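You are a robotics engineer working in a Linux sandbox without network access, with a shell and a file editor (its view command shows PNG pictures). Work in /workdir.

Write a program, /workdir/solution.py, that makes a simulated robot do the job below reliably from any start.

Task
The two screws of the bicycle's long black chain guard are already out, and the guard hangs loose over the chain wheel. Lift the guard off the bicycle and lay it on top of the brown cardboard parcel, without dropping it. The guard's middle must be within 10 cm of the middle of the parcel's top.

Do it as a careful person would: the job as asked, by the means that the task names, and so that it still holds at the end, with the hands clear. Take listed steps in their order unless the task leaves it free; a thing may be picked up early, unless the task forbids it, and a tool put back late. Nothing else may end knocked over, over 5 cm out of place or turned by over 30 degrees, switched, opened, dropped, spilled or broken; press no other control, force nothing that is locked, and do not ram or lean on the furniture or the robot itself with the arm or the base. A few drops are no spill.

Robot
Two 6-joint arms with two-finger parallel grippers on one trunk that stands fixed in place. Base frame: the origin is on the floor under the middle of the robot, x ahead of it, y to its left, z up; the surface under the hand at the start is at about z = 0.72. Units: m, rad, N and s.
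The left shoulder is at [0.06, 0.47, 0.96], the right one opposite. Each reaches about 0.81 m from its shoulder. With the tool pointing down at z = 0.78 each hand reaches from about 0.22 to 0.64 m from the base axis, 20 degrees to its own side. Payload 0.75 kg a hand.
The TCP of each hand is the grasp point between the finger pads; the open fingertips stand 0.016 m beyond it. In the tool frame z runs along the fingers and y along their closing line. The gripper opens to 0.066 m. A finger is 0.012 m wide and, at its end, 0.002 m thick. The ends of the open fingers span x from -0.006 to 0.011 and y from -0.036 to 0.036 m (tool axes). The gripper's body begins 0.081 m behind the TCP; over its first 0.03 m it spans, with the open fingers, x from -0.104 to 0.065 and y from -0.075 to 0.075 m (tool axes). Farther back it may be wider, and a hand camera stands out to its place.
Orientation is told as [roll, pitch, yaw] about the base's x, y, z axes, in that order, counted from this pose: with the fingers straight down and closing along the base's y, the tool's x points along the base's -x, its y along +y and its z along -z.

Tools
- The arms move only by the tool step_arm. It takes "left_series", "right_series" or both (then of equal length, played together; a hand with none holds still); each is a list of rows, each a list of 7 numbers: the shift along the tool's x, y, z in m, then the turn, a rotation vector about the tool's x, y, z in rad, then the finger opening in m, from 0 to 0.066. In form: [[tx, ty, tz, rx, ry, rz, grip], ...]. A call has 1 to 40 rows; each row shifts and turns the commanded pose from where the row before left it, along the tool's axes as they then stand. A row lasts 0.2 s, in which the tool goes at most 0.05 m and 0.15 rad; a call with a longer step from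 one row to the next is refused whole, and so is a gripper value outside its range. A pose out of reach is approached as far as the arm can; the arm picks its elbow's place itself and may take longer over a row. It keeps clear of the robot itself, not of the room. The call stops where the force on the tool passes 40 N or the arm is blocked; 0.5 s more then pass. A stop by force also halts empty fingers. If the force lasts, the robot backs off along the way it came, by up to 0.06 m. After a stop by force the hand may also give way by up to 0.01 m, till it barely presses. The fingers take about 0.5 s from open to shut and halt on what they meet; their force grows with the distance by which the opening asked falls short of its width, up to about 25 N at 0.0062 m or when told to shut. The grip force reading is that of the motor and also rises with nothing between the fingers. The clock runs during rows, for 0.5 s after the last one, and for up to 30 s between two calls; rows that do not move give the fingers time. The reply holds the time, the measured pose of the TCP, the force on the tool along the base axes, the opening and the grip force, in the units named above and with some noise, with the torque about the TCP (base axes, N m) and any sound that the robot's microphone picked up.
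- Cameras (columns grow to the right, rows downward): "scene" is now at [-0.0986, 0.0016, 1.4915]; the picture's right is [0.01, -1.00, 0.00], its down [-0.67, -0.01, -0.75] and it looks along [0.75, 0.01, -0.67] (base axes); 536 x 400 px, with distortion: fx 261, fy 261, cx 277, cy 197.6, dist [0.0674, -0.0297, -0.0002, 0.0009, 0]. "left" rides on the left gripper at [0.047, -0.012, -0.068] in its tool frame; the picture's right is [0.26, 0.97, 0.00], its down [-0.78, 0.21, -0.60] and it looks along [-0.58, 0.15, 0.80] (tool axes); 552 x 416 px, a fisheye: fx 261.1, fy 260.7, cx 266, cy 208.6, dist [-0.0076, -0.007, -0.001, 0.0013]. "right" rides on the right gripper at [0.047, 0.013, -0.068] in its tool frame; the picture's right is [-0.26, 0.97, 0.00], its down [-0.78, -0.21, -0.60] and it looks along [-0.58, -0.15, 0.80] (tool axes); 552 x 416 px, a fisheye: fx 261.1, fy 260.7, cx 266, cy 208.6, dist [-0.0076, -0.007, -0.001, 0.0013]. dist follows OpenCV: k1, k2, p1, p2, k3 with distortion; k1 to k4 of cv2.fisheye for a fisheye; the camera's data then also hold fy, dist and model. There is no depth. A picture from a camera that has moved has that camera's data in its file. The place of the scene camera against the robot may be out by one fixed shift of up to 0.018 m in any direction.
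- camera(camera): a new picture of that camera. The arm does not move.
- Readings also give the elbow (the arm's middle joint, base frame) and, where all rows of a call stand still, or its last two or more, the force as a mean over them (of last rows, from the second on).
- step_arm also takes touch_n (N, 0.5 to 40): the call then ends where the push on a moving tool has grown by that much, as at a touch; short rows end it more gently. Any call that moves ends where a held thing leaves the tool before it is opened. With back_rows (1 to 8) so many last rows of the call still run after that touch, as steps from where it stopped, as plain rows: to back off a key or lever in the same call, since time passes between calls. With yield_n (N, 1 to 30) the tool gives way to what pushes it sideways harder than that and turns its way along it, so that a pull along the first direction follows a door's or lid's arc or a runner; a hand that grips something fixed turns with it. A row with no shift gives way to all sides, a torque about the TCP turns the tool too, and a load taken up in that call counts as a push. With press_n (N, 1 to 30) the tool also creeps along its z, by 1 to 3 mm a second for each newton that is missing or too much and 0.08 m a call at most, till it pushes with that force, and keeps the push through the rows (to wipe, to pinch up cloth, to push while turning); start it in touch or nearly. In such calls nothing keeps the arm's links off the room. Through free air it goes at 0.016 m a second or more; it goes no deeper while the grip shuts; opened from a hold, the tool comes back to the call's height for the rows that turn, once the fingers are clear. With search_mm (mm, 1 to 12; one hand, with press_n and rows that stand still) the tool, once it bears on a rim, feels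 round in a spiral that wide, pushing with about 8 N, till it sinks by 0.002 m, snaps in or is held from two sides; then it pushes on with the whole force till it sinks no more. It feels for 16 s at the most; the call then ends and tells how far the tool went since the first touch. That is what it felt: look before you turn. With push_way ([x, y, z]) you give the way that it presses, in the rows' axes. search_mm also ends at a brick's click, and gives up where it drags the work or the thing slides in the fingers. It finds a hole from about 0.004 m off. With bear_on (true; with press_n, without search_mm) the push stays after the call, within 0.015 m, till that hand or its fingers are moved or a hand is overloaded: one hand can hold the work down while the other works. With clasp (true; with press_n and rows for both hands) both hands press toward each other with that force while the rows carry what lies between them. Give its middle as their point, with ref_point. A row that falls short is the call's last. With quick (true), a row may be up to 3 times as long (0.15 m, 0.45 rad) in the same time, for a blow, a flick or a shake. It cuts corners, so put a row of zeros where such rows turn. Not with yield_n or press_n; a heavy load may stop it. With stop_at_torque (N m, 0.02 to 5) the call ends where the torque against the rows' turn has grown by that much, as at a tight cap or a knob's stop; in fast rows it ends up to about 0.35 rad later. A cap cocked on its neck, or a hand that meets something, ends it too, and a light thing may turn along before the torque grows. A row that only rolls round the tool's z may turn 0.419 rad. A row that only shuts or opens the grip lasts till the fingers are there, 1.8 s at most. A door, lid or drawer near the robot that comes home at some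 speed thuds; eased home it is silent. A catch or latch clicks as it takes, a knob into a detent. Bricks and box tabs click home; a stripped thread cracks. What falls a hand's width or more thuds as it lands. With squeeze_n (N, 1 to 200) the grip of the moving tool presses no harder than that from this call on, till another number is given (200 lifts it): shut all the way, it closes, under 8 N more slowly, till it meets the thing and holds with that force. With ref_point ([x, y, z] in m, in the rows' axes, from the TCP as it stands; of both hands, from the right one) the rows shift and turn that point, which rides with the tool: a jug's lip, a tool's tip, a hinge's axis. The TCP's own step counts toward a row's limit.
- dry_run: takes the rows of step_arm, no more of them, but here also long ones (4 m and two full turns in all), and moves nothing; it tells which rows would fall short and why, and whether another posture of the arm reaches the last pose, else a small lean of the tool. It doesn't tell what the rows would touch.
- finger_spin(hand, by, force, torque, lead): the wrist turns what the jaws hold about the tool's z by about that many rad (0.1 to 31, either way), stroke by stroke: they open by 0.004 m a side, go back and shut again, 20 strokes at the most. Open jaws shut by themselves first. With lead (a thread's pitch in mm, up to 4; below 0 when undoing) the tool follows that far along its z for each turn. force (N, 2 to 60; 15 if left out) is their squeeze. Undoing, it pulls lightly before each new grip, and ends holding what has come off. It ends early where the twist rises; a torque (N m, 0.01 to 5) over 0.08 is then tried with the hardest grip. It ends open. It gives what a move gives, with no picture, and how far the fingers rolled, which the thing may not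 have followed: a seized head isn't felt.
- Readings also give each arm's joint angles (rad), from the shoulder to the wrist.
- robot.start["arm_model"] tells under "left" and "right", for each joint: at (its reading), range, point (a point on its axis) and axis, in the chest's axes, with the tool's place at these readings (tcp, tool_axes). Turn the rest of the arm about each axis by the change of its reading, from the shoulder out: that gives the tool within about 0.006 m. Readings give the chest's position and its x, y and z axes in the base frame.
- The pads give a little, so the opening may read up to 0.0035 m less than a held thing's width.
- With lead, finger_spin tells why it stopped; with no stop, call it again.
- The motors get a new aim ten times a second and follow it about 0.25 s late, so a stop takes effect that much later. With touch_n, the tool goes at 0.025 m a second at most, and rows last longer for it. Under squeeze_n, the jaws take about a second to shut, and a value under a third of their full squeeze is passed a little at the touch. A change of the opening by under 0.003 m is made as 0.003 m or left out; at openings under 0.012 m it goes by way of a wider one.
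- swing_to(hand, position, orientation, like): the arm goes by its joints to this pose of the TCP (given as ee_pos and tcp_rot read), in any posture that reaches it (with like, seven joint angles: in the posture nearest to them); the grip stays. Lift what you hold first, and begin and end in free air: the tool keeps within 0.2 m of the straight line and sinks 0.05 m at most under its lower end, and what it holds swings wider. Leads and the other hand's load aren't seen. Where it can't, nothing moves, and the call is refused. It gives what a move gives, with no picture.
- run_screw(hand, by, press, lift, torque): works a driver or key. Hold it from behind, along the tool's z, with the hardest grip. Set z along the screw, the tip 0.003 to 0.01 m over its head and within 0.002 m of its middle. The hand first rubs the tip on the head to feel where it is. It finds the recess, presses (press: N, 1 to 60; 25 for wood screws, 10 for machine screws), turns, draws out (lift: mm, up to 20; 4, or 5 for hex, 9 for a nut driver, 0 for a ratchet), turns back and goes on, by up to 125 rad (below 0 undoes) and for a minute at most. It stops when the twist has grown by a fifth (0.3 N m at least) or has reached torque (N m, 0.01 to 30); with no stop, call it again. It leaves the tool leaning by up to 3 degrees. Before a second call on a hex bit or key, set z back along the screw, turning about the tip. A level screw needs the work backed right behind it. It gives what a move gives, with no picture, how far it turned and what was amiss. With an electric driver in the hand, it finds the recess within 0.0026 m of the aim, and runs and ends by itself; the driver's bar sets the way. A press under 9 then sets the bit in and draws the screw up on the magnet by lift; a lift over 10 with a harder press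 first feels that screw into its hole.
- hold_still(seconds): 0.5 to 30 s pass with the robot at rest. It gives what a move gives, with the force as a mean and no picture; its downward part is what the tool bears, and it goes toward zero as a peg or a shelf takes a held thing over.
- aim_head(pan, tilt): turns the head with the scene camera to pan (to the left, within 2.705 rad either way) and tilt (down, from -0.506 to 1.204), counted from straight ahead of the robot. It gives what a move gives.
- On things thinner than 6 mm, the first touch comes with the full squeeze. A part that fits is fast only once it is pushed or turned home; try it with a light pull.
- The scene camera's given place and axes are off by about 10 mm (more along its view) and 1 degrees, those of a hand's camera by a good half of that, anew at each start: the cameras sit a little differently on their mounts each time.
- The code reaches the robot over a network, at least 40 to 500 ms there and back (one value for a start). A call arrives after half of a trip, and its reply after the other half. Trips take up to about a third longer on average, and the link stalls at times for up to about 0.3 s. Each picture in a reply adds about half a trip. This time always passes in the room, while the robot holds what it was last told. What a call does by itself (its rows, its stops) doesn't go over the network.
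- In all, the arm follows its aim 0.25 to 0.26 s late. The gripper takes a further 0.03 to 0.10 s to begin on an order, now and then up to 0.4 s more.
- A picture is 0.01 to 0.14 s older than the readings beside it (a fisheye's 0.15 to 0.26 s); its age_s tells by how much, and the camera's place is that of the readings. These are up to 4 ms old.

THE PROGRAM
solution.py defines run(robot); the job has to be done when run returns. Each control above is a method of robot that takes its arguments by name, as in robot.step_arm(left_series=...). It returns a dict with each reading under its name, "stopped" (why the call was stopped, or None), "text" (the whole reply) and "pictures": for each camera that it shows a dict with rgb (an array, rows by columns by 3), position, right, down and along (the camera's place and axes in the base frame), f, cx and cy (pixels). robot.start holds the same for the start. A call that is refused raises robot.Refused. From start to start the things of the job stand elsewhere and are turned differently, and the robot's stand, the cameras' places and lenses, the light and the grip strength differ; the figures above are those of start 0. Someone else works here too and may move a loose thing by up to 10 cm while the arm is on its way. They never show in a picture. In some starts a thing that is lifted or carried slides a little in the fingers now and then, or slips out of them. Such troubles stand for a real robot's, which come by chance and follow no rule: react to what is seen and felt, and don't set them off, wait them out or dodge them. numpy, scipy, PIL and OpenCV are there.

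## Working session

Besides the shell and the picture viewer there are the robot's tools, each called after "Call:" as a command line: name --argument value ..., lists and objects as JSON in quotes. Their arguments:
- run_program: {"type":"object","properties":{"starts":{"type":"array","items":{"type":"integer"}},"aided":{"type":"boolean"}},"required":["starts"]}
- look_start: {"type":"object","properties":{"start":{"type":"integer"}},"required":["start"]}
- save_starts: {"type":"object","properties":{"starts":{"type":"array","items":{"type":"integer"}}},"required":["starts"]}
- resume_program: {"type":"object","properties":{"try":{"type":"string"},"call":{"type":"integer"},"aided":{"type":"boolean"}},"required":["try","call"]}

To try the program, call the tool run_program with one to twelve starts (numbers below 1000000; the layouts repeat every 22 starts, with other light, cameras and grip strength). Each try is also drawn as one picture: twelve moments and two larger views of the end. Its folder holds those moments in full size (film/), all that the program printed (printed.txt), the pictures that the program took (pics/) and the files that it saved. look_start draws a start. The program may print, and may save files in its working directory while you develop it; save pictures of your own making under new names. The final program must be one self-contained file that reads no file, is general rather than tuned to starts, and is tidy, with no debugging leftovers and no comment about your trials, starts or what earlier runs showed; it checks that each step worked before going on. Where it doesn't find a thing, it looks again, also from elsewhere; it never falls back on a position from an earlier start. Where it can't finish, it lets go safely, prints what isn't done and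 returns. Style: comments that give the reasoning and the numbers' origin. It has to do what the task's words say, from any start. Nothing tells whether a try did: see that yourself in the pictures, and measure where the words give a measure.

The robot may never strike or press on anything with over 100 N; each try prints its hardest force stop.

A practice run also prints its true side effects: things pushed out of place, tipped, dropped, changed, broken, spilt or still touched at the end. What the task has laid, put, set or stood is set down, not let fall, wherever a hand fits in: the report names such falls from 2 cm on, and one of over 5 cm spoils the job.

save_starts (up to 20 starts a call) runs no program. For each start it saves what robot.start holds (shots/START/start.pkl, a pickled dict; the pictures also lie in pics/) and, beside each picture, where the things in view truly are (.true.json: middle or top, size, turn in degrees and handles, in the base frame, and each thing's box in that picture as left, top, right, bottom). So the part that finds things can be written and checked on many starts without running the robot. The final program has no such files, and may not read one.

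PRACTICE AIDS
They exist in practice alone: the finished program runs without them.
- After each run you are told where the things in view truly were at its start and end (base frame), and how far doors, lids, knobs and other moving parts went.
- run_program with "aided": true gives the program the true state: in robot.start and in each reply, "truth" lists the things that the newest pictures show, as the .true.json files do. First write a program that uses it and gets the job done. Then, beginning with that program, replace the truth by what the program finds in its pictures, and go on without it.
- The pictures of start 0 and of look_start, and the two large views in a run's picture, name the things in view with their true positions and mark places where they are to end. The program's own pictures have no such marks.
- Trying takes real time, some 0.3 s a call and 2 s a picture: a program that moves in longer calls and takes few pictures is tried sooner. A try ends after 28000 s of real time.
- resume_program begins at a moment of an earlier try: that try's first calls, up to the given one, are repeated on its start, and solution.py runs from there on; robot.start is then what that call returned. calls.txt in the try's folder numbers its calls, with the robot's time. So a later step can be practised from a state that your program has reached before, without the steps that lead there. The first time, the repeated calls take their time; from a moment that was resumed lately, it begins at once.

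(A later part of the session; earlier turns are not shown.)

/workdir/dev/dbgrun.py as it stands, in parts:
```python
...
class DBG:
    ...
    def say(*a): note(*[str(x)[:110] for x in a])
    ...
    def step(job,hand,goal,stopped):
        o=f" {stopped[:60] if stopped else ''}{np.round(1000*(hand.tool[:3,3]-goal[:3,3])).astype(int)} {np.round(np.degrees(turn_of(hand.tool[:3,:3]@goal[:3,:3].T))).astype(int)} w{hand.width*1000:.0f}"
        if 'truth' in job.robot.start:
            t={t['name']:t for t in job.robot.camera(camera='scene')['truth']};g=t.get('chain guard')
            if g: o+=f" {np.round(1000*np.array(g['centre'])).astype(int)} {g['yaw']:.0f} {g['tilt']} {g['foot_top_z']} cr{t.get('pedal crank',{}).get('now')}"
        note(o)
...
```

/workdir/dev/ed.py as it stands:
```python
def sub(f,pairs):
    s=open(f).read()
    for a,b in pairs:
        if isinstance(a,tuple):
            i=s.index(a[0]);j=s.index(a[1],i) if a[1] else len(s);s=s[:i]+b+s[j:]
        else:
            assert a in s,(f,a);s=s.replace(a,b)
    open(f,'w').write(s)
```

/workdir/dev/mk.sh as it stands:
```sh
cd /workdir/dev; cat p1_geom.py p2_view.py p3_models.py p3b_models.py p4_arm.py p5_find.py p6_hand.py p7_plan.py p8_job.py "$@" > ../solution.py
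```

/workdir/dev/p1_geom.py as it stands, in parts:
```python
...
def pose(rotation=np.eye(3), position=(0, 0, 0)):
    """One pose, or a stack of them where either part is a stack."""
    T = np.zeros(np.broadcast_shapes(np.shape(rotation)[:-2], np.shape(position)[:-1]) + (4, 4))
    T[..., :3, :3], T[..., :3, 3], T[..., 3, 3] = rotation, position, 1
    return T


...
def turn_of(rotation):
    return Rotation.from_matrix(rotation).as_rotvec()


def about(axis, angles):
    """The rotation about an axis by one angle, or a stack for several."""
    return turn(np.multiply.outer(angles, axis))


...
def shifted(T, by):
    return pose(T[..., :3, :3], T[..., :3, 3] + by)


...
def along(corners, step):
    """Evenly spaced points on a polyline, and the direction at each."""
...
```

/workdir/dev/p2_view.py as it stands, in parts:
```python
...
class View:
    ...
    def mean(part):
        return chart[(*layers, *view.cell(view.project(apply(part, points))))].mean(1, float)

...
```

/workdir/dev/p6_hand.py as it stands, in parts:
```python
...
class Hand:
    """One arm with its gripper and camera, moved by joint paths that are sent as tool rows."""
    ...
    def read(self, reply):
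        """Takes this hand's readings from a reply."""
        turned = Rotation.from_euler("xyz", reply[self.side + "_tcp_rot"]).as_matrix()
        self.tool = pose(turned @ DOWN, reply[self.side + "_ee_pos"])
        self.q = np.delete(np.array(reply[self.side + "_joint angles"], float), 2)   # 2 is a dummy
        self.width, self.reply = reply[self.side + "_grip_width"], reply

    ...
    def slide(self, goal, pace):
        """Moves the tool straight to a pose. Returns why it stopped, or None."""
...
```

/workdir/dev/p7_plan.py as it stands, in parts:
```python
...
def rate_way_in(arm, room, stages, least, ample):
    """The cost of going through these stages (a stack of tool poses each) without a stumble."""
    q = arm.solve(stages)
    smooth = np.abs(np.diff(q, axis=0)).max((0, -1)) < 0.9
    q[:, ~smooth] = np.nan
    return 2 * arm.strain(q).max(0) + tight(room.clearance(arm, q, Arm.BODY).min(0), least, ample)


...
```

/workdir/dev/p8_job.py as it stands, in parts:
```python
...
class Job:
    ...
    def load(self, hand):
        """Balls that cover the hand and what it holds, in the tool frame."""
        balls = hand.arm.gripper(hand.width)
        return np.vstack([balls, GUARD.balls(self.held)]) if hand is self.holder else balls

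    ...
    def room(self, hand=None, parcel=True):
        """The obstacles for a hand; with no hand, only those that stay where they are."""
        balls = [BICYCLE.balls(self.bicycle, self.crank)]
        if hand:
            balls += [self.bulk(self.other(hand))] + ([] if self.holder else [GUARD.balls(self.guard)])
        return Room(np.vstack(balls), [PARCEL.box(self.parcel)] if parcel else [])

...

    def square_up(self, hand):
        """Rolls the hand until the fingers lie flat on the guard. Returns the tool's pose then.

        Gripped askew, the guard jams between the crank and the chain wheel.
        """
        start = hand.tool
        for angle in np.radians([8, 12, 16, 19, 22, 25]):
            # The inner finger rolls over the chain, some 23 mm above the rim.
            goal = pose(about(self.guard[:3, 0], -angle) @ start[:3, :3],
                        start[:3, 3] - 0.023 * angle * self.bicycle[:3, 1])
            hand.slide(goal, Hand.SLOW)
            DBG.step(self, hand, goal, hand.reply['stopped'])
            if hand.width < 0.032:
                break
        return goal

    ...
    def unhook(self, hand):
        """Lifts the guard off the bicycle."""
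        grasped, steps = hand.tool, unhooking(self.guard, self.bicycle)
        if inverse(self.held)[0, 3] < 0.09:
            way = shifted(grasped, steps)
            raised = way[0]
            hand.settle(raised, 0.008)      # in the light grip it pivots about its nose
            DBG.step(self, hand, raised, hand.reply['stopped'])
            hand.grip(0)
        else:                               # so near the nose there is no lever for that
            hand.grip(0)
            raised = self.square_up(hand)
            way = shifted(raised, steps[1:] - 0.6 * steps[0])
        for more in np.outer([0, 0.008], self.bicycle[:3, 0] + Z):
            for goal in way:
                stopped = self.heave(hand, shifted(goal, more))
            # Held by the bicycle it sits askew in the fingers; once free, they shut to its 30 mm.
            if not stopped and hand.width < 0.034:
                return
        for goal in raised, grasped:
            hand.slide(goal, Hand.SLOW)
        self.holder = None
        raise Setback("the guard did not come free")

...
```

```bash
cd /workdir/dev; grep -n "def strain" -A12 p4_arm.py; python3 - <<'E'
import glob,pickle,numpy as np
o=[]
for f in sorted(glob.glob('../runs/1[01]*/snaps.pkl')):
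    try: S=[s for s in pickle.load(open(f,'rb')) if s['tag']=='grip']
    except Exception as e: continue
    for k,s in enumerate(S):
        g,b=s['job']['guard'],s['job']['bicycle']
        if s['args'][1]!=0: continue
        aim=s['hands'][s['args'][0]]['aim']
        o.append((int(f.split('start')[1].split('/')[0])%22,k,s['args'][0],int(s['args'][2]),round(float(np.degrees(np.arcsin(-g[2,2]))),1),round(float(np.degrees(np.arccos(abs(aim[:3,1]@b[:3,1])))),1),round(float(np.degrees(np.arccos(abs(aim[:3,1]@g[:3,2])))),1)))
for r in sorted(o): print(r,end=' ')
a=np.array([r[4] for r in o if r[1]==0]);print('\n',a.mean(),a.std())
E
```

```text
56:    def strain(self, q):
57-        """A cost for a stretched arm, and for joints with no room left for corrections."""
58-        left = np.minimum(q - self.LOW, self.HIGH - q) / [0.2, 0.2, 0.3, 0.3, 0.35, 0.3]
59-        stretch = np.maximum(self.STRETCHED - q[..., 2], 0) / 0.6
60-        return np.nan_to_num((np.clip(1 - left, 0, 1) ** 2).sum(-1) + stretch ** 2, nan=np.inf)
61-
62-    def gripper(self, opening):
63-        """Balls (x, y, z, radius) that cover the hand, in the tool frame."""
64-        finger = self.FINGER + [0, opening / 2, 0, 0]
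65-        return np.vstack([finger, finger * [1, -1, 1, 1], self.BODY])
66-
67-    def balls(self, q, load):
68-        """Centres and radii of the balls of `load` (tool frame) and of the two long links."""Traceback (most recent call last):
  File "<stdin>", line 8, in <module>
IndexError: list index out of range
```

```bash
cd /workdir/dev; python3 - <<'E'
import glob,pickle,numpy as np
o=[]
for f in sorted(glob.glob('../runs/1[01]*/snaps.pkl')):
    try: S=[s for s in pickle.load(open(f,'rb')) if s['tag']=='grip']
    except Exception as e: continue
    for k,s in enumerate(S):
        g,b=s['job']['guard'],s['job']['bicycle']
        if not s['args'] or s['args'][1]!=0: continue
        aim=s['hands'][s['args'][0]]['aim']
        o.append((int(f.split('start')[1].split('/')[0])%22,k,s['args'][0],int(s['args'][2]),round(float(np.degrees(np.arcsin(-g[2,2])))),round(float(np.degrees(np.arccos(abs(aim[:3,1]@b[:3,1]))))),round(float(np.degrees(np.arccos(abs(aim[:3,1]@g[:3,2])))))))
for r in sorted(o): print(*r,end=' | ')
a=np.array([r[4] for r in o if r[1]==0]);print('\n',a.mean(),a.std())
E
```

```text
0 0 0 45 15 43 26 | 2 0 0 16 14 39 22 | 3 0 0 70 14 44 30 | 3 0 0 74 14 46 32 | 3 0 0 74 14 47 32 | 3 0 0 74 14 48 32 | 4 0 0 44 13 41 26 | 4 0 0 45 13 43 27 | 5 0 1 104 20 54 33 | 5 0 1 104 20 55 33 | 5 0 1 104 20 55 34 | 6 0 0 44 14 41 26 | 6 0 0 44 15 41 26 | 6 0 0 73 15 48 31 | 7 0 0 24 14 40 24 | 7 0 0 24 14 40 24 | 7 0 0 25 15 41 24 | 7 0 0 25 15 41 25 | 7 0 0 50 14 43 27 | 7 0 0 50 14 44 27 | 7 0 0 51 15 45 28 | 7 0 0 51 15 45 28 | 9 0 0 48 13 41 27 | 9 0 0 73 13 45 31 | 9 0 0 73 13 45 31 | 9 0 0 73 13 46 31 | 9 0 0 74 13 45 31 | 10 0 0 42 15 42 25 | 10 0 0 44 15 42 26 | 12 0 0 70 15 47 30 | 13 0 0 73 15 47 31 | 15 0 0 46 13 41 26 | 16 0 0 41 16 44 27 | 16 1 0 39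 11 37 24 | 16 2 0 43 11 36 24 | 19 0 0 44 16 42 26 | 20 0 0 73 17 48 31 | 20 0 0 73 17 49 31 | 20 0 0 74 18 49 32 | 20 0 0 74 18 49 32 | 
 15.026315789473685 1.9532273172645798
```

```bash
cd /workdir/dev; PYTHONPATH=. python3 - <<'E'
from ed import sub
sub('p8_job.py',[
('''    def square_up(self, hand):
        """Rolls the hand until the fingers lie flat on the guard. Returns the tool's pose then.

        Gripped askew, the guard jams between the crank and the chain wheel.
        """
''','''    def roll_in(self, hand, steps):
        """Rolls the hand towards the bicycle, as far as there is room. Returns the tool's pose then.

        Gripped askew, the guard jams between the crank and the chain wheel, and the fingers slide
        up it; 10 degrees less askew, it comes along. The fingers went in well tilted off the chain,
        but now that they are shut, 31 degrees are enough.
        """
        start = hand.tool
        spare = np.arccos(abs(start[:3, 1] @ self.bicycle[:3, 1])) - np.radians(31)
        angles = np.linspace(0, np.clip(spare, 0, np.radians(10)), 6)
        goals = pose(about(self.guard[:3, 0], -angles) @ start[:3, :3], start[:3, 3])
        stages = np.stack([goals, *(shifted(goals, by) for by in steps)])
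        goal = goals[(rate_way_in(hand.arm, self.room(hand), stages, -0.008, 0.02) - angles / 0.08).argmin()]
        DBG.say('roll', np.degrees(spare).round(), np.degrees(np.linalg.norm(turn_of(goal[:3, :3].T @ start[:3, :3]))).round(), np.round(rate_way_in(hand.arm, self.room(hand), stages, -0.008, 0.02), 1))
        hand.slide(goal, Hand.SLOW)
        DBG.step(self, hand, goal, hand.reply['stopped'])
        return goal

    def square_up(self, hand):
        """Rolls the hand until the fingers lie flat on the guard. Returns the tool's pose then."""
'''),
('''            way = shifted(grasped, steps)
''','''            way = shifted(self.roll_in(hand, steps), steps)
''')])
E
sh mk.sh dbgrun.py; cat u.sh; cat > dep.py <<'E'
import glob,re,sys,numpy as np
for f in sorted(glob.glob(f'/workdir/runs/{sys.argv[1]}_*/dbg.txt')):
    t=open(f).read().split('\n');o=[];first=False
    for l in t:
        if l.startswith('pick'): fam=l.split()[1:4];first=True;o.append(''.join([fam[0][0],fam[1],fam[2]]))
        if l.startswith('roll'): o.append(l[5:])
        if l.startswith('SETBACK'): o.append(l[:40])
        if l.startswith('  !') and ' F ' in l: o.append('F')
        m=re.match(r'\[\d+\] hold (\S+) (-?\d+),(-?\d+),(-?\d+) z(\S+)',l)
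        if m and first and fam[1]=='E':
            first=False;z=np.array(list(map(int,m[5].split(','))))/100;o.append(f'depth {55.5-(int(m[3])+17*z[1]):.0f} ({m[1]})')
    s=int(f.split('start')[1].split('/')[0]);print(s,s%22,*o)
E
```

```text
r=$1; shift; for s in "$@"; do echo "== $s $(grep -m1 pick /workdir/runs/${r}_start$s/dbg.txt | cut -c1-16) $(sed -n '/^shut/,/lay$/p' /workdir/runs/${r}_start$s/dbg.txt | sed '/lay$/q' | sed -E 's/^  ! t[0-9]+ n[0-9]+ +e.*//; s/^  ! .* F .*/F/; s/^  ! .*/B/; s/^ (stopped[^[]*)?\[([^]]*)\].*(w[0-9]+).*/[\2]\3/; s/  */ /g' | tr '\n' ' ' | sed 's/  */ /g')"; done
```

Call:
run_program --starts '[1132,1133,1134,1135,1136,1137,1138,1139,1140,1141,1142]'

```text
start 1132: the program ran to its end; ended at 124 s after 57 calls; force stops 0; side effects: none; picture: runs/137_start1132/film.png
truly, at the start (base frame, m): chain guard middle [0.605, 0.323, 1.022], turned -92.0 degrees; parcel middle [0.463, -0.063, 0.795], turned -39.0 degrees; rear guard bracket middle [0.599, 0.437, 1.11], turned to 0.0 degrees (shut 0.0, open 0.0); right pedal middle [0.512, 0.332, 0.942], turned to 0.0 degrees (shut 0.0, open 360.0); front wheel middle [0.622, -0.421, 1.063], turned to -0.6 degrees (shut 0.0, open 360.0); rear sprocket middle [0.615, 0.697, 1.112], turned to -2.3 degrees (shut 0.0, open 360.0); rear brake stirrup middle [0.659, 0.342, 1.053], slid to -0.0 (shut 0.0, open 0.004); rear wheel middle [0.662, 0.697, 1.112], turned to 0.0 degrees (shut 0.0, open 360.0); flat screwdriver middle [0.406, -0.474, 0.731], turned -30.0 degrees
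truly, at the end (base frame, m): chain guard middle [0.449, -0.076, 0.885], turned -114.0 degrees; parcel middle [0.463, -0.063, 0.795], turned -39.0 degrees; rear guard bracket middle [0.6, 0.438, 1.11], turned to -0.0 degrees (shut 0.0, open 0.0); front wheel middle [0.622, -0.421, 1.063], turned to -0.6 degrees (shut 0.0, open 360.0); right pedal middle [0.512, 0.33, 0.94], turned to 0.0 degrees (shut 0.0, open 360.0); rear brake stirrup middle [0.66, 0.342, 1.053], slid to -0.0 (shut 0.0, open 0.004); flat screwdriver middle [0.406, -0.474, 0.731], turned -30.0 degrees; rear wheel middle [0.662, 0.697, 1.112], turned to 0.0 degrees (shut 0.0, open 360.0)
truly, parts that move: rear guard bracket turns from 0 (shut) to 0 (open) degrees: 0 at the start, 0 to 0 on the way, -0 at the end; right pedal turns from 0 (shut) to 360 (open) degrees: 0 at the start, 0 to 0 on the way, 0 at the end; front wheel turns from 0 (shut) to 360 (open) degrees: -0.6 at the start, -0.6 to -0.6 on the way, -0.6 at the end; rear sprocket turns from 0 (shut) to 360 (open) degrees: -2.3 at the start, -4.5 to -2.3 on the way, -4.5 at the end; rear brake stirrup slides from 0 (shut) to 4 (open) mm: -0 at the start, -0 to -0 on the way, -0 at the end; rear wheel turns from 0 (shut) to 360 (open) degrees: 0 at the start, 0 to 0 on the way, 0 at the end; pedal crank turns from 0 (shut) to 360 (open) degrees: -1 at the start, -1.9 to -1 on the way, -1.9 at the end; bicycle stand turns from 0 (shut) to 72 (open) degrees: -0 at the start, -0 to -0 on the way, -0 at the end
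The guard lies on the parcel.

start 1133: the program ran to its end; ended at 121 s after 55 calls; force stops 1, the hardest at 40 N; side effects: none; picture: runs/137_start1133/film.png
truly, at the start (base frame, m): chain guard middle [0.555, 0.173, 1.022], turned -92.0 degrees; parcel middle [0.457, -0.117, 0.795], turned 155.0 degrees; stand catch middle [0.53, 0.581, 1.092], turned to -0.0 degrees (shut 0.0, open 90.0); rear sprocket middle [0.565, 0.547, 1.112], turned to -2.3 degrees (shut 0.0, open 360.0); front wheel middle [0.572, -0.571, 1.063], turned to -0.6 degrees (shut 0.0, open 360.0); rear guard bracket middle [0.549, 0.287, 1.11], turned to 0.0 degrees (shut 0.0, open 0.0); rear wheel middle [0.612, 0.547, 1.112], turned to 0.0 degrees (shut 0.0, open 360.0); front brake stirrup middle [0.589, -0.398, 1.407], slid to -0.0 (shut 0.0, open 0.004); right pedal middle [0.462, 0.182, 0.942], turned to 0.0 degrees (shut 0.0, open 360.0); bicycle stand middle [0.611, 0.53, 0.887], turned to -0.0 degrees (shut 0.0, open 72.0); rear brake stirrup middle [0.609, 0.192, 1.053], slid to -0.0 (shut 0.0, open 0.004); upper bell crank middle [0.59, -0.275, 1.423], turned to -0.0 degrees (shut -3.0, open 15.0); flat screwdriver middle [0.356, -0.624, 0.731], turned -30.0 degrees
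truly, at the end (base frame, m): chain guard middle [0.458, -0.13, 0.885], turned -174.0 degrees; parcel middle [0.457, -0.117, 0.795], turned 155.0 degrees; stand catch middle [0.53, 0.581, 1.092], turned to -0.0 degrees (shut 0.0, open 90.0); rear sprocket middle [0.565, 0.547, 1.112], turned to -4.9 degrees (shut 0.0, open 360.0); front wheel middle [0.572, -0.571, 1.062], turned to -0.6 degrees (shut 0.0, open 360.0); rear guard bracket middle [0.55, 0.288, 1.11], turned to -0.0 degrees (shut 0.0, open 0.0); rear wheel middle [0.612, 0.547, 1.112], turned to 0.0 degrees (shut 0.0, open 360.0); front brake stirrup middle [0.589, -0.398, 1.406], slid to -0.0 (shut 0.0, open 0.004); right pedal middle [0.462, 0.18, 0.94], turned to 0.0 degrees (shut 0.0, open 360.0); bicycle stand middle [0.611, 0.53, 0.887], turned to -0.0 degrees (shut 0.0, open 72.0); upper bell crank middle [0.59, -0.274, 1.423], turned to -0.0 degrees (shut -3.0, open 15.0); rear brake stirrup middle [0.609, 0.192, 1.053], slid to -0.0 (shut 0.0, open 0.004); flat screwdriver middle [0.356, -0.624, 0.731], turned -30.0 degrees
truly, parts that move: stand catch turns from 0 (shut) to 90 (open) degrees: -0 at the start, -0 to -0 on the way, -0 at the end; rear sprocket turns from 0 (shut) to 360 (open) degrees: -2.3 at the start, -4.9 to -2.3 on the way, -4.9 at the end; front wheel turns from 0 (shut) to 360 (open) degrees: -0.6 at the start, -0.6 to -0.6 on the way, -0.6 at the end; rear guard bracket turns from 0 (shut) to 0 (open) degrees: 0 at the start, 0 to 0 on the way, -0 at the end; rear wheel turns from 0 (shut) to 360 (open) degrees: 0 at the start, 0 to 0 on the way, 0 at the end; front brake stirrup slides from 0 (shut) to 4 (open) mm: -0 at the start, -0 to -0 on the way, -0 at the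 end; right pedal turns from 0 (shut) to 360 (open) degrees: 0 at the start, 0 to 0 on the way, 0 at the end; bicycle stand turns from 0 (shut) to 72 (open) degrees: -0 at the start, -0 to -0 on the way, -0 at the end
The guard lies on the parcel.

start 1134: the program ran to its end; ended at 297 s after 116 calls; force stops 0; side effects: parcel was pushed out of place; picture: runs/137_start1134/film.png
truly, at the start (base frame, m): chain guard middle [0.555, 0.073, 1.022], turned -92.0 degrees; parcel middle [0.434, -0.14, 0.795], turned 61.0 degrees; stand catch middle [0.53, 0.481, 1.092], turned to -0.0 degrees (shut 0.0, open 90.0); rear sprocket middle [0.565, 0.447, 1.112], turned to -2.3 degrees (shut 0.0, open 360.0); rear wheel middle [0.612, 0.447, 1.112], turned to 0.0 degrees (shut 0.0, open 360.0); front wheel middle [0.572, -0.671, 1.063], turned to -0.6 degrees (shut 0.0, open 360.0); rear guard bracket middle [0.549, 0.187, 1.11], turned to 0.0 degrees (shut 0.0, open 0.0); front brake stirrup middle [0.589, -0.498, 1.407], slid to -0.0 (shut 0.0, open 0.004); long brake rod middle [0.589, -0.235, 1.269], slid to -0.0 (shut -0.001, open 0.005); bicycle stand middle [0.611, 0.43, 0.887], turned to -0.0 degrees (shut 0.0, open 72.0)
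truly, at the end (base frame, m): chain guard middle [0.562, -0.236, 0.735], turned -147.0 degrees; parcel middle [0.527, 0.038, 0.795], turned 119.0 degrees; stand catch middle [0.53, 0.481, 1.092], turned to -0.0 degrees (shut 0.0, open 90.0); rear sprocket middle [0.565, 0.447, 1.112], turned to -6.5 degrees (shut 0.0, open 360.0); rear wheel middle [0.612, 0.447, 1.112], turned to 0.0 degrees (shut 0.0, open 360.0); front wheel middle [0.572, -0.671, 1.062], turned to -0.6 degrees (shut 0.0, open 360.0); rear guard bracket middle [0.549, 0.187, 1.11], turned to -0.0 degrees (shut 0.0, open 0.0); front brake stirrup middle [0.588, -0.498, 1.406], slid to -0.0 (shut 0.0, open 0.004); long brake rod middle [0.589, -0.235, 1.269], slid to -0.0 (shut -0.001, open 0.005); front guard bracket middle [0.557, -0.15, 1.087], turned to 0.0 degrees (shut 0.0, open 0.0); bicycle stand middle [0.611, 0.43, 0.887], turned to -0.0 degrees (shut 0.0, open 72.0)
truly, parts that move: stand catch turns from 0 (shut) to 90 (open) degrees: -0 at the start, -0 to -0 on the way, -0 at the end; rear sprocket turns from 0 (shut) to 360 (open) degrees: -2.3 at the start, -6.5 to -2.3 on the way, -6.5 at the end; rear wheel turns from 0 (shut) to 360 (open) degrees: 0 at the start, 0 to 0 on the way, 0 at the end; front wheel turns from 0 (shut) to 360 (open) degrees: -0.6 at the start, -0.6 to -0.6 on the way, -0.6 at the end; rear guard bracket turns from 0 (shut) to 0 (open) degrees: 0 at the start, 0 to 0 on the way, -0 at the end; front brake stirrup slides from 0 (shut) to 4 (open) mm: -0 at the start, -0 to -0 on the way, -0 at the end; long brake rod slides from -1 (shut) to 5 (open) mm: -0 at the start, -0 to -0 on the way, -0 at the end; bicycle stand turns from 0 (shut) to 72 (open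) degrees: -0 at the start, -0 to -0 on the way, -0 at the end
Setback: the parcel is out of reach
Setback: the parcel is out of reach
Setback: the parcel is out of reach
Setback: the parcel is out of reach
Setback: the parcel is out of reach
Setback: the parcel is out of reach
Setback: the parcel is out of reach
Setback: the parcel is out of reach
Setback: the parcel is out of reach
Setback: the parcel is out of reach
Not done: the guard was not seen lying on the parcel.

start 1135: the program ran to its end; ended at 191 s after 78 calls; force stops 1, the hardest at 40 N; side effects: none; picture: runs/137_start1135/film.png
truly, at the start (base frame, m): chain guard middle [0.705, 0.223, 1.022], turned -92.0 degrees; parcel middle [0.526, -0.08, 0.795], turned -2.0 degrees; stand catch middle [0.68, 0.631, 1.092], turned to -0.0 degrees (shut 0.0, open 90.0); rear guard bracket middle [0.699, 0.337, 1.11], turned to 0.0 degrees (shut 0.0, open 0.0); front wheel middle [0.722, -0.521, 1.063], turned to -0.6 degrees (shut 0.0, open 360.0); rear sprocket middle [0.715, 0.597, 1.112], turned to -2.3 degrees (shut 0.0, open 360.0); right pedal middle [0.612, 0.232, 0.942], turned to 0.0 degrees (shut 0.0, open 360.0)
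truly, at the end (base frame, m): chain guard middle [0.551, -0.05, 0.885], turned 165.0 degrees; parcel middle [0.526, -0.08, 0.795], turned -2.0 degrees; stand catch middle [0.68, 0.631, 1.092], turned to -0.0 degrees (shut 0.0, open 90.0); rear guard bracket middle [0.699, 0.337, 1.11], turned to -0.0 degrees (shut 0.0, open 0.0); front wheel middle [0.721, -0.521, 1.062], turned to -0.6 degrees (shut 0.0, open 360.0); rear sprocket middle [0.714, 0.597, 1.112], turned to -6.7 degrees (shut 0.0, open 360.0)
truly, parts that move: stand catch turns from 0 (shut) to 90 (open) degrees: -0 at the start, -0 to -0 on the way, -0 at the end; rear guard bracket turns from 0 (shut) to 0 (open) degrees: 0 at the start, 0 to 0 on the way, -0 at the end; front wheel turns from 0 (shut) to 360 (open) degrees: -0.6 at the start, -0.6 to -0.6 on the way, -0.6 at the end; rear sprocket turns from 0 (shut) to 360 (open) degrees: -2.3 at the start, -6.7 to -2.3 on the way, -6.7 at the end; right pedal turns from 0 (shut) to 360 (open) degrees: 0 at the start, 0 to 0 on the way, 0 at the end; rear brake stirrup slides from 0 (shut) to 4 (open) mm: -0 at the start, -0 to -0 on the way, -0 at the end; rear wheel turns from 0 (shut) to 360 (open) degrees: 0 at the start, 0 to 0 on the way, 0 at the end; pedal crank turns from 0 (shut) to 360 (open) degrees: -1 at the start, -2.8 to -1 on the way, -2.8 at the end
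The guard lies on the parcel.

start 1136: the program ran to its end; ended at 127 s after 59 calls; force stops 4, the hardest at 40 N; side effects: none; picture: runs/137_start1136/film.png
truly, at the start (base frame, m): chain guard middle [0.555, 0.073, 1.022], turned -92.0 degrees; parcel middle [0.414, -0.124, 0.795], turned 162.0 degrees; stand catch middle [0.53, 0.481, 1.092], turned to -0.0 degrees (shut 0.0, open 90.0); rear sprocket middle [0.565, 0.447, 1.112], turned to -2.3 degrees (shut 0.0, open 360.0); rear wheel middle [0.612, 0.447, 1.112], turned to 0.0 degrees (shut 0.0, open 360.0); front wheel middle [0.572, -0.671, 1.063], turned to -0.6 degrees (shut 0.0, open 360.0); rear guard bracket middle [0.549, 0.187, 1.11], turned to 0.0 degrees (shut 0.0, open 0.0); front brake stirrup middle [0.589, -0.498, 1.407], slid to -0.0 (shut 0.0, open 0.004); long brake rod middle [0.589, -0.235, 1.269], slid to -0.0 (shut -0.001, open 0.005); bicycle stand middle [0.611, 0.43, 0.887], turned to -0.0 degrees (shut 0.0, open 72.0)
truly, at the end (base frame, m): chain guard middle [0.368, -0.086, 0.885], turned -92.0 degrees; parcel middle [0.414, -0.124, 0.795], turned 162.0 degrees; stand catch middle [0.53, 0.481, 1.092], turned to -0.0 degrees (shut 0.0, open 90.0); rear sprocket middle [0.565, 0.447, 1.112], turned to -16.6 degrees (shut 0.0, open 360.0); rear wheel middle [0.612, 0.447, 1.112], turned to 0.0 degrees (shut 0.0, open 360.0); front wheel middle [0.572, -0.671, 1.062], turned to -0.6 degrees (shut 0.0, open 360.0); front brake stirrup middle [0.589, -0.498, 1.406], slid to -0.0 (shut 0.0, open 0.004); rear guard bracket middle [0.55, 0.187, 1.11], turned to -0.0 degrees (shut 0.0, open 0.0); long brake rod middle [0.589, -0.235, 1.269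], slid to -0.0 (shut -0.001, open 0.005); front guard bracket middle [0.558, -0.15, 1.087], turned to 0.0 degrees (shut 0.0, open 0.0); bicycle stand middle [0.611, 0.43, 0.887], turned to -0.0 degrees (shut 0.0, open 72.0)
truly, parts that move: stand catch turns from 0 (shut) to 90 (open) degrees: -0 at the start, -0 to -0 on the way, -0 at the end; rear sprocket turns from 0 (shut) to 360 (open) degrees: -2.3 at the start, -16.6 to -2.3 on the way, -16.6 at the end; rear wheel turns from 0 (shut) to 360 (open) degrees: 0 at the start, 0 to 0 on the way, 0 at the end; front wheel turns from 0 (shut) to 360 (open) degrees: -0.6 at the start, -0.6 to -0.6 on the way, -0.6 at the end; rear guard bracket turns from 0 (shut) to 0 (open) degrees: 0 at the start, 0 to 0 on the way, -0 at the end; front brake stirrup slides from 0 (shut) to 4 (open) mm: -0 at the start, -0 to -0 on the way, -0 at the end; long brake rod slides from -1 (shut) to 5 (open) mm: -0 at the start, -0 to -0 on the way, -0 at the end; bicycle stand turns from 0 (shut) to 72 (open) degrees: -0 at the start, -0 to -0 on the way, -0 at the end
The guard lies on the parcel.

start 1137: the program ran to its end; ended at 124 s after 54 calls; force stops 0; side effects: none; picture: runs/137_start1137/film.png
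truly, at the start (base frame, m): chain guard middle [0.555, 0.273, 1.022], turned -92.0 degrees; parcel middle [0.485, 0.047, 0.795], turned -37.0 degrees; rear guard bracket middle [0.549, 0.387, 1.11], turned to 0.0 degrees (shut 0.0, open 0.0); front wheel middle [0.572, -0.471, 1.063], turned to -0.6 degrees (shut 0.0, open 360.0); rear sprocket middle [0.565, 0.647, 1.112], turned to -2.3 degrees (shut 0.0, open 360.0); right pedal middle [0.462, 0.282, 0.942], turned to 0.0 degrees (shut 0.0, open 360.0); rear wheel middle [0.612, 0.647, 1.112], turned to 0.0 degrees (shut 0.0, open 360.0); rear brake stirrup middle [0.609, 0.292, 1.053], slid to -0.0 (shut 0.0, open 0.004); flat screwdriver middle [0.356, -0.524, 0.731], turned -30.0 degrees; bicycle middle [0.612, 0.374, 1.34], turned -90.0 degrees; bicycle stand middle [0.611, 0.63, 0.887], turned to -0.0 degrees (shut 0.0, open 72.0); rear guard screw middle [0.35, -0.35, 0.727], turned -90.0 degrees; pedal crank middle [0.599, 0.147, 1.058], turned to -1.0 degrees (shut 0.0, open 360.0)
truly, at the end (base frame, m): chain guard middle [0.436, 0.035, 0.885], turned -79.0 degrees; parcel middle [0.485, 0.047, 0.795], turned -37.0 degrees; rear guard bracket middle [0.55, 0.387, 1.11], turned to -0.0 degrees (shut 0.0, open 0.0); front wheel middle [0.572, -0.471, 1.063], turned to -0.6 degrees (shut 0.0, open 360.0); rear sprocket middle [0.565, 0.647, 1.113], turned to -4.2 degrees (shut 0.0, open 360.0); right pedal middle [0.462, 0.28, 0.94], turned to 0.0 degrees (shut 0.0, open 360.0); rear wheel middle [0.612, 0.647, 1.112], turned to 0.0 degrees (shut 0.0, open 360.0); rear brake stirrup middle [0.61, 0.292, 1.053], slid to -0.0 (shut 0.0, open 0.004); spray bottle trigger middle [0.43, -0.783, 0.945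], turned to -0.0 degrees (shut 0.0, open 20.0); front brake stirrup middle [0.59, -0.298, 1.407], slid to -0.0 (shut 0.0, open 0.004); flat screwdriver middle [0.356, -0.524, 0.731], turned -30.0 degrees; bicycle middle [0.613, 0.374, 1.34], turned -90.0 degrees
truly, parts that move: rear guard bracket turns from 0 (shut) to 0 (open) degrees: 0 at the start, 0 to 0 on the way, -0 at the end; front wheel turns from 0 (shut) to 360 (open) degrees: -0.6 at the start, -0.6 to -0.6 on the way, -0.6 at the end; rear sprocket turns from 0 (shut) to 360 (open) degrees: -2.3 at the start, -4.2 to -2.3 on the way, -4.2 at the end; right pedal turns from 0 (shut) to 360 (open) degrees: 0 at the start, 0 to 0 on the way, 0 at the end; rear wheel turns from 0 (shut) to 360 (open) degrees: 0 at the start, 0 to 0 on the way, 0 at the end; rear brake stirrup slides from 0 (shut) to 4 (open) mm: -0 at the start, -0 to -0 on the way, -0 at the end; bicycle stand turns from 0 (shut) to 72 (open) degrees: -0 at the start, -0 to -0 on the way, -0 at the end; pedal crank turns from 0 (shut) to 360 (open) degrees: -1 at the start, -1.7 to -1 on the way, -1.7 at the end
The guard lies on the parcel.

start 1138: the program ran to its end; ended at 116 s after 54 calls; force stops 0; side effects: none; picture: runs/137_start1138/film.png
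truly, at the start (base frame, m): chain guard middle [0.555, 0.273, 1.022], turned -92.0 degrees; parcel middle [0.385, 0.05, 0.795], turned -116.0 degrees; rear guard bracket middle [0.549, 0.387, 1.11], turned to 0.0 degrees (shut 0.0, open 0.0); front wheel middle [0.572, -0.471, 1.063], turned to -0.6 degrees (shut 0.0, open 360.0); rear sprocket middle [0.565, 0.647, 1.112], turned to -2.3 degrees (shut 0.0, open 360.0); right pedal middle [0.462, 0.282, 0.942], turned to 0.0 degrees (shut 0.0, open 360.0); rear wheel middle [0.612, 0.647, 1.112], turned to 0.0 degrees (shut 0.0, open 360.0); rear brake stirrup middle [0.609, 0.292, 1.053], slid to -0.0 (shut 0.0, open 0.004); front brake stirrup middle [0.589, -0.298, 1.407], slid to -0.0 (shut 0.0, open 0.004); flat screwdriver middle [0.356, -0.524, 0.731], turned -30.0 degrees; bicycle middle [0.612, 0.374, 1.34], turned -90.0 degrees; bicycle stand middle [0.611, 0.63, 0.887], turned to -0.0 degrees (shut 0.0, open 72.0)
truly, at the end (base frame, m): chain guard middle [0.397, 0.058, 0.885], turned -83.0 degrees; parcel middle [0.385, 0.05, 0.795], turned -116.0 degrees; rear guard bracket middle [0.55, 0.387, 1.11], turned to -0.0 degrees (shut 0.0, open 0.0); front wheel middle [0.572, -0.471, 1.063], turned to -0.6 degrees (shut 0.0, open 360.0); rear sprocket middle [0.565, 0.647, 1.113], turned to -4.4 degrees (shut 0.0, open 360.0); right pedal middle [0.462, 0.28, 0.94], turned to 0.0 degrees (shut 0.0, open 360.0); rear wheel middle [0.612, 0.647, 1.112], turned to 0.0 degrees (shut 0.0, open 360.0); rear brake stirrup middle [0.61, 0.292, 1.053], slid to -0.0 (shut 0.0, open 0.004); front brake stirrup middle [0.59, -0.298, 1.407], slid to -0.0 (shut 0.0, open 0.004); flat screwdriver middle [0.356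, -0.524, 0.731], turned -30.0 degrees; bicycle middle [0.613, 0.374, 1.34], turned -90.0 degrees; front guard screw middle [0.35, -0.4, 0.727], turned -90.0 degrees
truly, parts that move: rear guard bracket turns from 0 (shut) to 0 (open) degrees: 0 at the start, 0 to 0 on the way, -0 at the end; front wheel turns from 0 (shut) to 360 (open) degrees: -0.6 at the start, -0.6 to -0.6 on the way, -0.6 at the end; rear sprocket turns from 0 (shut) to 360 (open) degrees: -2.3 at the start, -4.4 to -2.3 on the way, -4.4 at the end; right pedal turns from 0 (shut) to 360 (open) degrees: 0 at the start, 0 to 0 on the way, 0 at the end; rear wheel turns from 0 (shut) to 360 (open) degrees: 0 at the start, 0 to 0 on the way, 0 at the end; rear brake stirrup slides from 0 (shut) to 4 (open) mm: -0 at the start, -0 to -0 on the way, -0 at the end; front brake stirrup slides from 0 (shut) to 4 (open) mm: -0 at the start, -0 to -0 on the way, -0 at the end; bicycle stand turns from 0 (shut) to 72 (open) degrees: -0 at the start, -0 to -0 on the way, -0 at the end
The guard lies on the parcel.

start 1139: the program ran to its end; ended at 165 s after 76 calls; force stops 3, the hardest at 40 N; side effects: none; picture: runs/137_start1139/film.png
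truly, at the start (base frame, m): chain guard middle [0.655, 0.173, 1.022], turned -92.0 degrees; parcel middle [0.558, -0.226, 0.795], turned 41.0 degrees; stand catch middle [0.63, 0.581, 1.092], turned to -0.0 degrees (shut 0.0, open 90.0); rear sprocket middle [0.665, 0.547, 1.112], turned to -2.3 degrees (shut 0.0, open 360.0); front wheel middle [0.672, -0.571, 1.063], turned to -0.6 degrees (shut 0.0, open 360.0); rear guard bracket middle [0.649, 0.287, 1.11], turned to 0.0 degrees (shut 0.0, open 0.0); rear wheel middle [0.712, 0.547, 1.112], turned to 0.0 degrees (shut 0.0, open 360.0); right pedal middle [0.562, 0.182, 0.942], turned to 0.0 degrees (shut 0.0, open 360.0)
truly, at the end (base frame, m): chain guard middle [0.592, -0.208, 0.885], turned 135.0 degrees; parcel middle [0.558, -0.226, 0.795], turned 41.0 degrees; rear sprocket middle [0.665, 0.547, 1.112], turned to -4.4 degrees (shut 0.0, open 360.0); front wheel middle [0.672, -0.571, 1.062], turned to -0.6 degrees (shut 0.0, open 360.0); rear guard bracket middle [0.649, 0.288, 1.11], turned to -0.0 degrees (shut 0.0, open 0.0); rear wheel middle [0.712, 0.547, 1.112], turned to 0.0 degrees (shut 0.0, open 360.0)
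truly, parts that move: stand catch turns from 0 (shut) to 90 (open) degrees: -0 at the start, -0 to -0 on the way, -0 at the end; rear sprocket turns from 0 (shut) to 360 (open) degrees: -2.3 at the start, -4.4 to -2.3 on the way, -4.4 at the end; front wheel turns from 0 (shut) to 360 (open) degrees: -0.6 at the start, -0.6 to -0.6 on the way, -0.6 at the end; rear guard bracket turns from 0 (shut) to 0 (open) degrees: 0 at the start, 0 to 0 on the way, -0 at the end; rear wheel turns from 0 (shut) to 360 (open) degrees: 0 at the start, 0 to 0 on the way, 0 at the end; right pedal turns from 0 (shut) to 360 (open) degrees: 0 at the start, 0 to 0 on the way, 0 at the end; rear brake stirrup slides from 0 (shut) to 4 (open) mm: -0 at the start, -0 to -0 on the way, -0 at the end; bicycle stand turns from 0 (shut) to 72 (open) degrees: -0 at the start, -0 to -0 on the way, -0 at the end
The guard lies on the parcel.

start 1140: the program ran to its end; ended at 181 s after 82 calls; force stops 0; side effects: none; picture: runs/137_start1140/film.png
truly, at the start (base frame, m): chain guard middle [0.655, 0.173, 1.022], turned -92.0 degrees; parcel middle [0.495, -0.238, 0.795], turned 21.0 degrees; stand catch middle [0.63, 0.581, 1.092], turned to -0.0 degrees (shut 0.0, open 90.0); rear sprocket middle [0.665, 0.547, 1.112], turned to -2.3 degrees (shut 0.0, open 360.0); rear guard bracket middle [0.649, 0.287, 1.11], turned to 0.0 degrees (shut 0.0, open 0.0); front wheel middle [0.672, -0.571, 1.063], turned to -0.6 degrees (shut 0.0, open 360.0); rear wheel middle [0.712, 0.547, 1.112], turned to 0.0 degrees (shut 0.0, open 360.0); right pedal middle [0.562, 0.182, 0.942], turned to 0.0 degrees (shut 0.0, open 360.0)
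truly, at the end (base frame, m): chain guard middle [0.499, -0.272, 0.885], turned 34.0 degrees; parcel middle [0.495, -0.238, 0.795], turned 21.0 degrees; rear guard bracket middle [0.65, 0.288, 1.11], turned to -0.0 degrees (shut 0.0, open 0.0); front wheel middle [0.673, -0.571, 1.063], turned to -0.6 degrees (shut 0.0, open 360.0); rear wheel middle [0.712, 0.547, 1.112], turned to 0.0 degrees (shut 0.0, open 360.0)
truly, parts that move: stand catch turns from 0 (shut) to 90 (open) degrees: -0 at the start, -0 to -0 on the way, -0 at the end; rear sprocket turns from 0 (shut) to 360 (open) degrees: -2.3 at the start, -9.1 to -2.3 on the way, -9.1 at the end; rear guard bracket turns from 0 (shut) to 0 (open) degrees: 0 at the start, 0 to 0 on the way, -0 at the end; front wheel turns from 0 (shut) to 360 (open) degrees: -0.6 at the start, -0.6 to -0.6 on the way, -0.6 at the end; rear wheel turns from 0 (shut) to 360 (open) degrees: 0 at the start, 0 to 0 on the way, 0 at the end; right pedal turns from 0 (shut) to 360 (open) degrees: 0 at the start, 0 to 0 on the way, 0 at the end; rear brake stirrup slides from 0 (shut) to 4 (open) mm: -0 at the start, -0 to -0 on the way, -0 at the end; bicycle stand turns from 0 (shut) to 72 (open) degrees: -0 at the start, -0 to -0 on the way, -0 at the end
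The guard lies on the parcel.

start 1141: the program ran to its end; ended at 193 s after 80 calls; force stops 1, the hardest at 40 N; side effects: none; picture: runs/137_start1141/film.png
truly, at the start (base frame, m): chain guard middle [0.605, 0.073, 1.022], turned -92.0 degrees; parcel middle [0.477, -0.249, 0.795], turned -102.0 degrees; stand catch middle [0.58, 0.481, 1.092], turned to -0.0 degrees (shut 0.0, open 90.0); rear sprocket middle [0.615, 0.447, 1.112], turned to -2.3 degrees (shut 0.0, open 360.0); rear wheel middle [0.662, 0.447, 1.112], turned to 0.0 degrees (shut 0.0, open 360.0); front wheel middle [0.622, -0.671, 1.063], turned to -0.6 degrees (shut 0.0, open 360.0); rear guard bracket middle [0.599, 0.187, 1.11], turned to 0.0 degrees (shut 0.0, open 0.0); front brake stirrup middle [0.639, -0.498, 1.407], slid to -0.0 (shut 0.0, open 0.004); long brake rod middle [0.639, -0.235, 1.269], slid to -0.0 (shut -0.001, open 0.005); upper bell crank middle [0.64, -0.375, 1.423], turned to -0.0 degrees (shut -3.0, open 15.0)
truly, at the end (base frame, m): chain guard middle [0.503, -0.245, 0.885], turned 88.0 degrees; parcel middle [0.477, -0.249, 0.795], turned -102.0 degrees; stand catch middle [0.58, 0.481, 1.092], turned to -0.0 degrees (shut 0.0, open 90.0); rear sprocket middle [0.615, 0.447, 1.113], turned to -4.8 degrees (shut 0.0, open 360.0); rear wheel middle [0.662, 0.447, 1.112], turned to 0.0 degrees (shut 0.0, open 360.0); front wheel middle [0.622, -0.671, 1.062], turned to -0.6 degrees (shut 0.0, open 360.0); front brake stirrup middle [0.639, -0.498, 1.407], slid to -0.0 (shut 0.0, open 0.004); long brake rod middle [0.639, -0.235, 1.269], slid to -0.0 (shut -0.001, open 0.005); rear guard bracket middle [0.6, 0.187, 1.11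], turned to -0.0 degrees (shut 0.0, open 0.0); upper bell crank middle [0.64, -0.375, 1.423], turned to -0.0 degrees (shut -3.0, open 15.0)
truly, parts that move: stand catch turns from 0 (shut) to 90 (open) degrees: -0 at the start, -0 to -0 on the way, -0 at the end; rear sprocket turns from 0 (shut) to 360 (open) degrees: -2.3 at the start, -4.8 to -2.3 on the way, -4.8 at the end; rear wheel turns from 0 (shut) to 360 (open) degrees: 0 at the start, 0 to 0 on the way, 0 at the end; front wheel turns from 0 (shut) to 360 (open) degrees: -0.6 at the start, -0.6 to -0.6 on the way, -0.6 at the end; rear guard bracket turns from 0 (shut) to 0 (open) degrees: 0 at the start, 0 to 0 on the way, -0 at the end; front brake stirrup slides from 0 (shut) to 4 (open) mm: -0 at the start, -0 to -0 on the way, -0 at the end; long brake rod slides from -1 (shut) to 5 (open) mm: -0 at the start, -0 to -0 on the way, -0 at the end; upper bell crank turns from -3 (shut) to 15 (open) degrees: -0 at the start, -0 to -0 on the way, -0 at the end
The guard lies on the parcel.

start 1142: the program ran to its end; ended at 180 s after 76 calls; force stops 1, the hardest at 40 N; side effects: none; picture: runs/137_start1142/film.png
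truly, at the start (base frame, m): chain guard middle [0.705, 0.223, 1.022], turned -92.0 degrees; parcel middle [0.552, -0.071, 0.795], turned -156.0 degrees; stand catch middle [0.68, 0.631, 1.092], turned to -0.0 degrees (shut 0.0, open 90.0); rear guard bracket middle [0.699, 0.337, 1.11], turned to 0.0 degrees (shut 0.0, open 0.0); rear sprocket middle [0.715, 0.597, 1.112], turned to -2.3 degrees (shut 0.0, open 360.0); front wheel middle [0.722, -0.521, 1.063], turned to -0.6 degrees (shut 0.0, open 360.0); right pedal middle [0.612, 0.232, 0.942], turned to 0.0 degrees (shut 0.0, open 360.0)
truly, at the end (base frame, m): chain guard middle [0.538, -0.063, 0.885], turned 169.0 degrees; parcel middle [0.552, -0.071, 0.795], turned -156.0 degrees; stand catch middle [0.68, 0.631, 1.092], turned to -0.0 degrees (shut 0.0, open 90.0); rear guard bracket middle [0.699, 0.337, 1.11], turned to -0.0 degrees (shut 0.0, open 0.0); front wheel middle [0.722, -0.521, 1.062], turned to -0.6 degrees (shut 0.0, open 360.0); rear sprocket middle [0.715, 0.597, 1.112], turned to -5.6 degrees (shut 0.0, open 360.0)
truly, parts that move: stand catch turns from 0 (shut) to 90 (open) degrees: -0 at the start, -0 to -0 on the way, -0 at the end; rear guard bracket turns from 0 (shut) to 0 (open) degrees: 0 at the start, 0 to 0 on the way, -0 at the end; rear sprocket turns from 0 (shut) to 360 (open) degrees: -2.3 at the start, -5.7 to -2.3 on the way, -5.6 at the end; front wheel turns from 0 (shut) to 360 (open) degrees: -0.6 at the start, -0.6 to -0.6 on the way, -0.6 at the end; right pedal turns from 0 (shut) to 360 (open) degrees: 0 at the start, 0 to 0 on the way, 0 at the end; rear brake stirrup slides from 0 (shut) to 4 (open) mm: -0 at the start, -0 to -0 on the way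, -0 at the end; pedal crank turns from 0 (shut) to 360 (open) degrees: -1 at the start, -2.4 to -1 on the way, -2.4 at the end; rear wheel turns from 0 (shut) to 360 (open) degrees: 0 at the start, 0 to 0 on the way, 0 at the end
The guard lies on the parcel.
```

```bash
cd /workdir; python3 dev/dep.py 137
```

```text
1132 10 lE43 12.0 10.0 [0.  0.  0.1 0.2 0.3 0.6] depth 16 (0.76)
1133 11 lE42 10.0 10.0 [0.  0.  0.2 0.3 0.5 0.8] F depth 18 (0.87)
1134 12 lE45 12.0 10.0 [0.3 0.4 0.6 0.9 1.2 1.6] depth 16 (0.56) SETBACK the parcel is out of reach SETBACK the parcel is out of reach SETBACK the parcel is out of reach SETBACK the parcel is out of reach SETBACK the parcel is out of reach SETBACK the parcel is out of reach SETBACK the parcel is out of reach SETBACK the parcel is out of reach SETBACK the parcel is out of reach SETBACK the parcel is out of reach F
1135 13 lE74 15.0 6.0 [0.8 1.  1.3 1.7 2.3 3.1] F depth 17 (0.76)
1136 14 lE45 12.0 10.0 [0.4 0.5 0.7 0.9 1.3 1.7] F F F F depth 18 (0.90)
1137 15 lE42 10.0 10.0 [0.  0.  0.1 0.2 0.3 0.5] depth 18 (0.83)
1138 16 lE41 11.0 10.0 [0.  0.  0.  0.1 0.2 0.4] depth 20 (0.72)
1139 17 lE44 9.0 2.0 [1.3 1.6 2.  2.6 3.4 4.6] F F F depth 15 (0.81)
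1140 18 lE47 12.0 6.0 [0.4 0.6 0.9 1.3 1.7 2.3] depth 19 (0.72)
1141 19 lE46 14.0 8.0 [0.6 0.7 0.9 1.2 1.6 2.1] F depth 15 (0.67)
1142 20 lE74 16.0 6.0 [0.6 0.8 1.1 1.5 2.  2.6] F depth 14 (0.73)
```

```bash
cd /workdir; cut -c1-170 runs/137_start1134/dbg.txt | head -70; tail -12 runs/137_start1134/dbg.txt | cut -c1-170
```

```text
[0] survey [ 568   82 1030] [ 440 -135] s2.00 z-0.29 cr221
crank 221
pick left E 45 [3.3 3.5 4.  4.3 4.9]
[1] see 0.82 8,112,86
[2] see 0.84 18,107,104
[3] see 0.80 29,93,29
[4] see 0.79 38,68,13
 in [ 0 -1  0] [0 0 0] w58
#22 grip
shut 0.0415
roll 12.0 10.0 [0.3 0.4 0.6 0.9 1.2 1.6]
 [1 3 5] [0 0 0] w35
 [-5 -5  1] [ 0  0 -1] w32
 [ 1 -1  1] [-1  1  1] w30
 [ 1  1 -6] [0 1 0] w30
 [  1  -3 -12] [1 0 0] w30
 [-1 -1 11] [0 0 0] w30
 [1 1 4] [-1  0  0] w30
 [0 0 2] [0 0 0] w30
 [0 1 1] [0 0 0] w30
#34 lay
[5] hold 0.56 44,56,1 z23,-97,6
[6] parcel 1.00 [ 0.426 -0.147  0.87 ] tilt0
cost 5.8
#38 hand_over
meet 2.3 3 [[0.73, 0.03, 0.69], [-0.09, 0.99, 0.06], [-0.68, -0.11, 0.72], [0.32, -0.15, 1.13]]
[7] hold 0.88 47,56,1 z22,-98,-2
[8] see 0.91 39,-92,113
[9] see 0.90 50,-99,117
[10] see 0.86 42,-50,43
 in [-7  5  8] [ 1 -1  1] w40
shut 0.0071
  ! t130 n4 rt e12 p[ 344  -94 1170] q[1.0, 0.33, 1.52, 2.45, 0.54, -1.58] f[ 2 -2  0]
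[11] hold 0.47 31,-1,17 z-84,54,-2
cost 2.7
place c2.7 at[ 0 20 42] roll140 yaw156
[12] parcel 1.00 [ 0.524 -0.207  0.87 ] tilt0
cost 1.7
place c1.7 at[ 0  0 42] roll140 yaw132
[13] parcel 1.00 [0.521 0.026 0.87 ] tilt0
cost inf
SETBACK the parcel is out of reach
#68 lay
[14] hold 0.87 32,11,16 z-65,75,-4
[15] parcel 1.00 [0.522 0.026 0.87 ] tilt0
cost inf
SETBACK the parcel is out of reach
#73 lay
[16] hold 0.92 32,11,16 z-65,75,-5
[17] parcel 1.00 [0.522 0.026 0.87 ] tilt0
cost inf
SETBACK the parcel is out of reach
#78 lay
[18] hold 0.91 32,10,16 z-65,75,-5
[19] parcel 1.00 [0.522 0.026 0.87 ] tilt0
cost inf
SETBACK the parcel is out of reach
#83 lay
[20] hold 0.91 32,10,16 z-65,76,-5
[21] parcel 1.00 [0.522 0.026 0.87 ] tilt0
cost inf
SETBACK the parcel is out of reach
#88 lay
[22] hold 0.90 32,10,16 z-65,76,-5
[23] parcel 1.00 [0.522 0.026 0.87 ] tilt0
cost inf
SETBACK the parcel is out of reach
#93 lay
[24] hold 0.89 32,10,16 z-65,76,-5
[25] parcel 1.00 [0.522 0.027 0.87 ] tilt0
SETBACK the parcel is out of reach
#103 lay
[28] hold 0.89 32,10,16 z-65,76,-5
[29] parcel 1.00 [0.522 0.027 0.87 ] tilt0
cost inf
SETBACK the parcel is out of reach
#108 lay
[30] hold 0.89 32,10,16 z-65,76,-5
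[31] parcel 1.00 [0.522 0.027 0.87 ] tilt0
cost inf
SETBACK the parcel is out of reach
  ! t283 n24 row 13 F e145 p[ 506 -223  878] q[0.2, 0.56, 1.66, 1.14, 1.03, 2.39] f[-5  0 -4]
```

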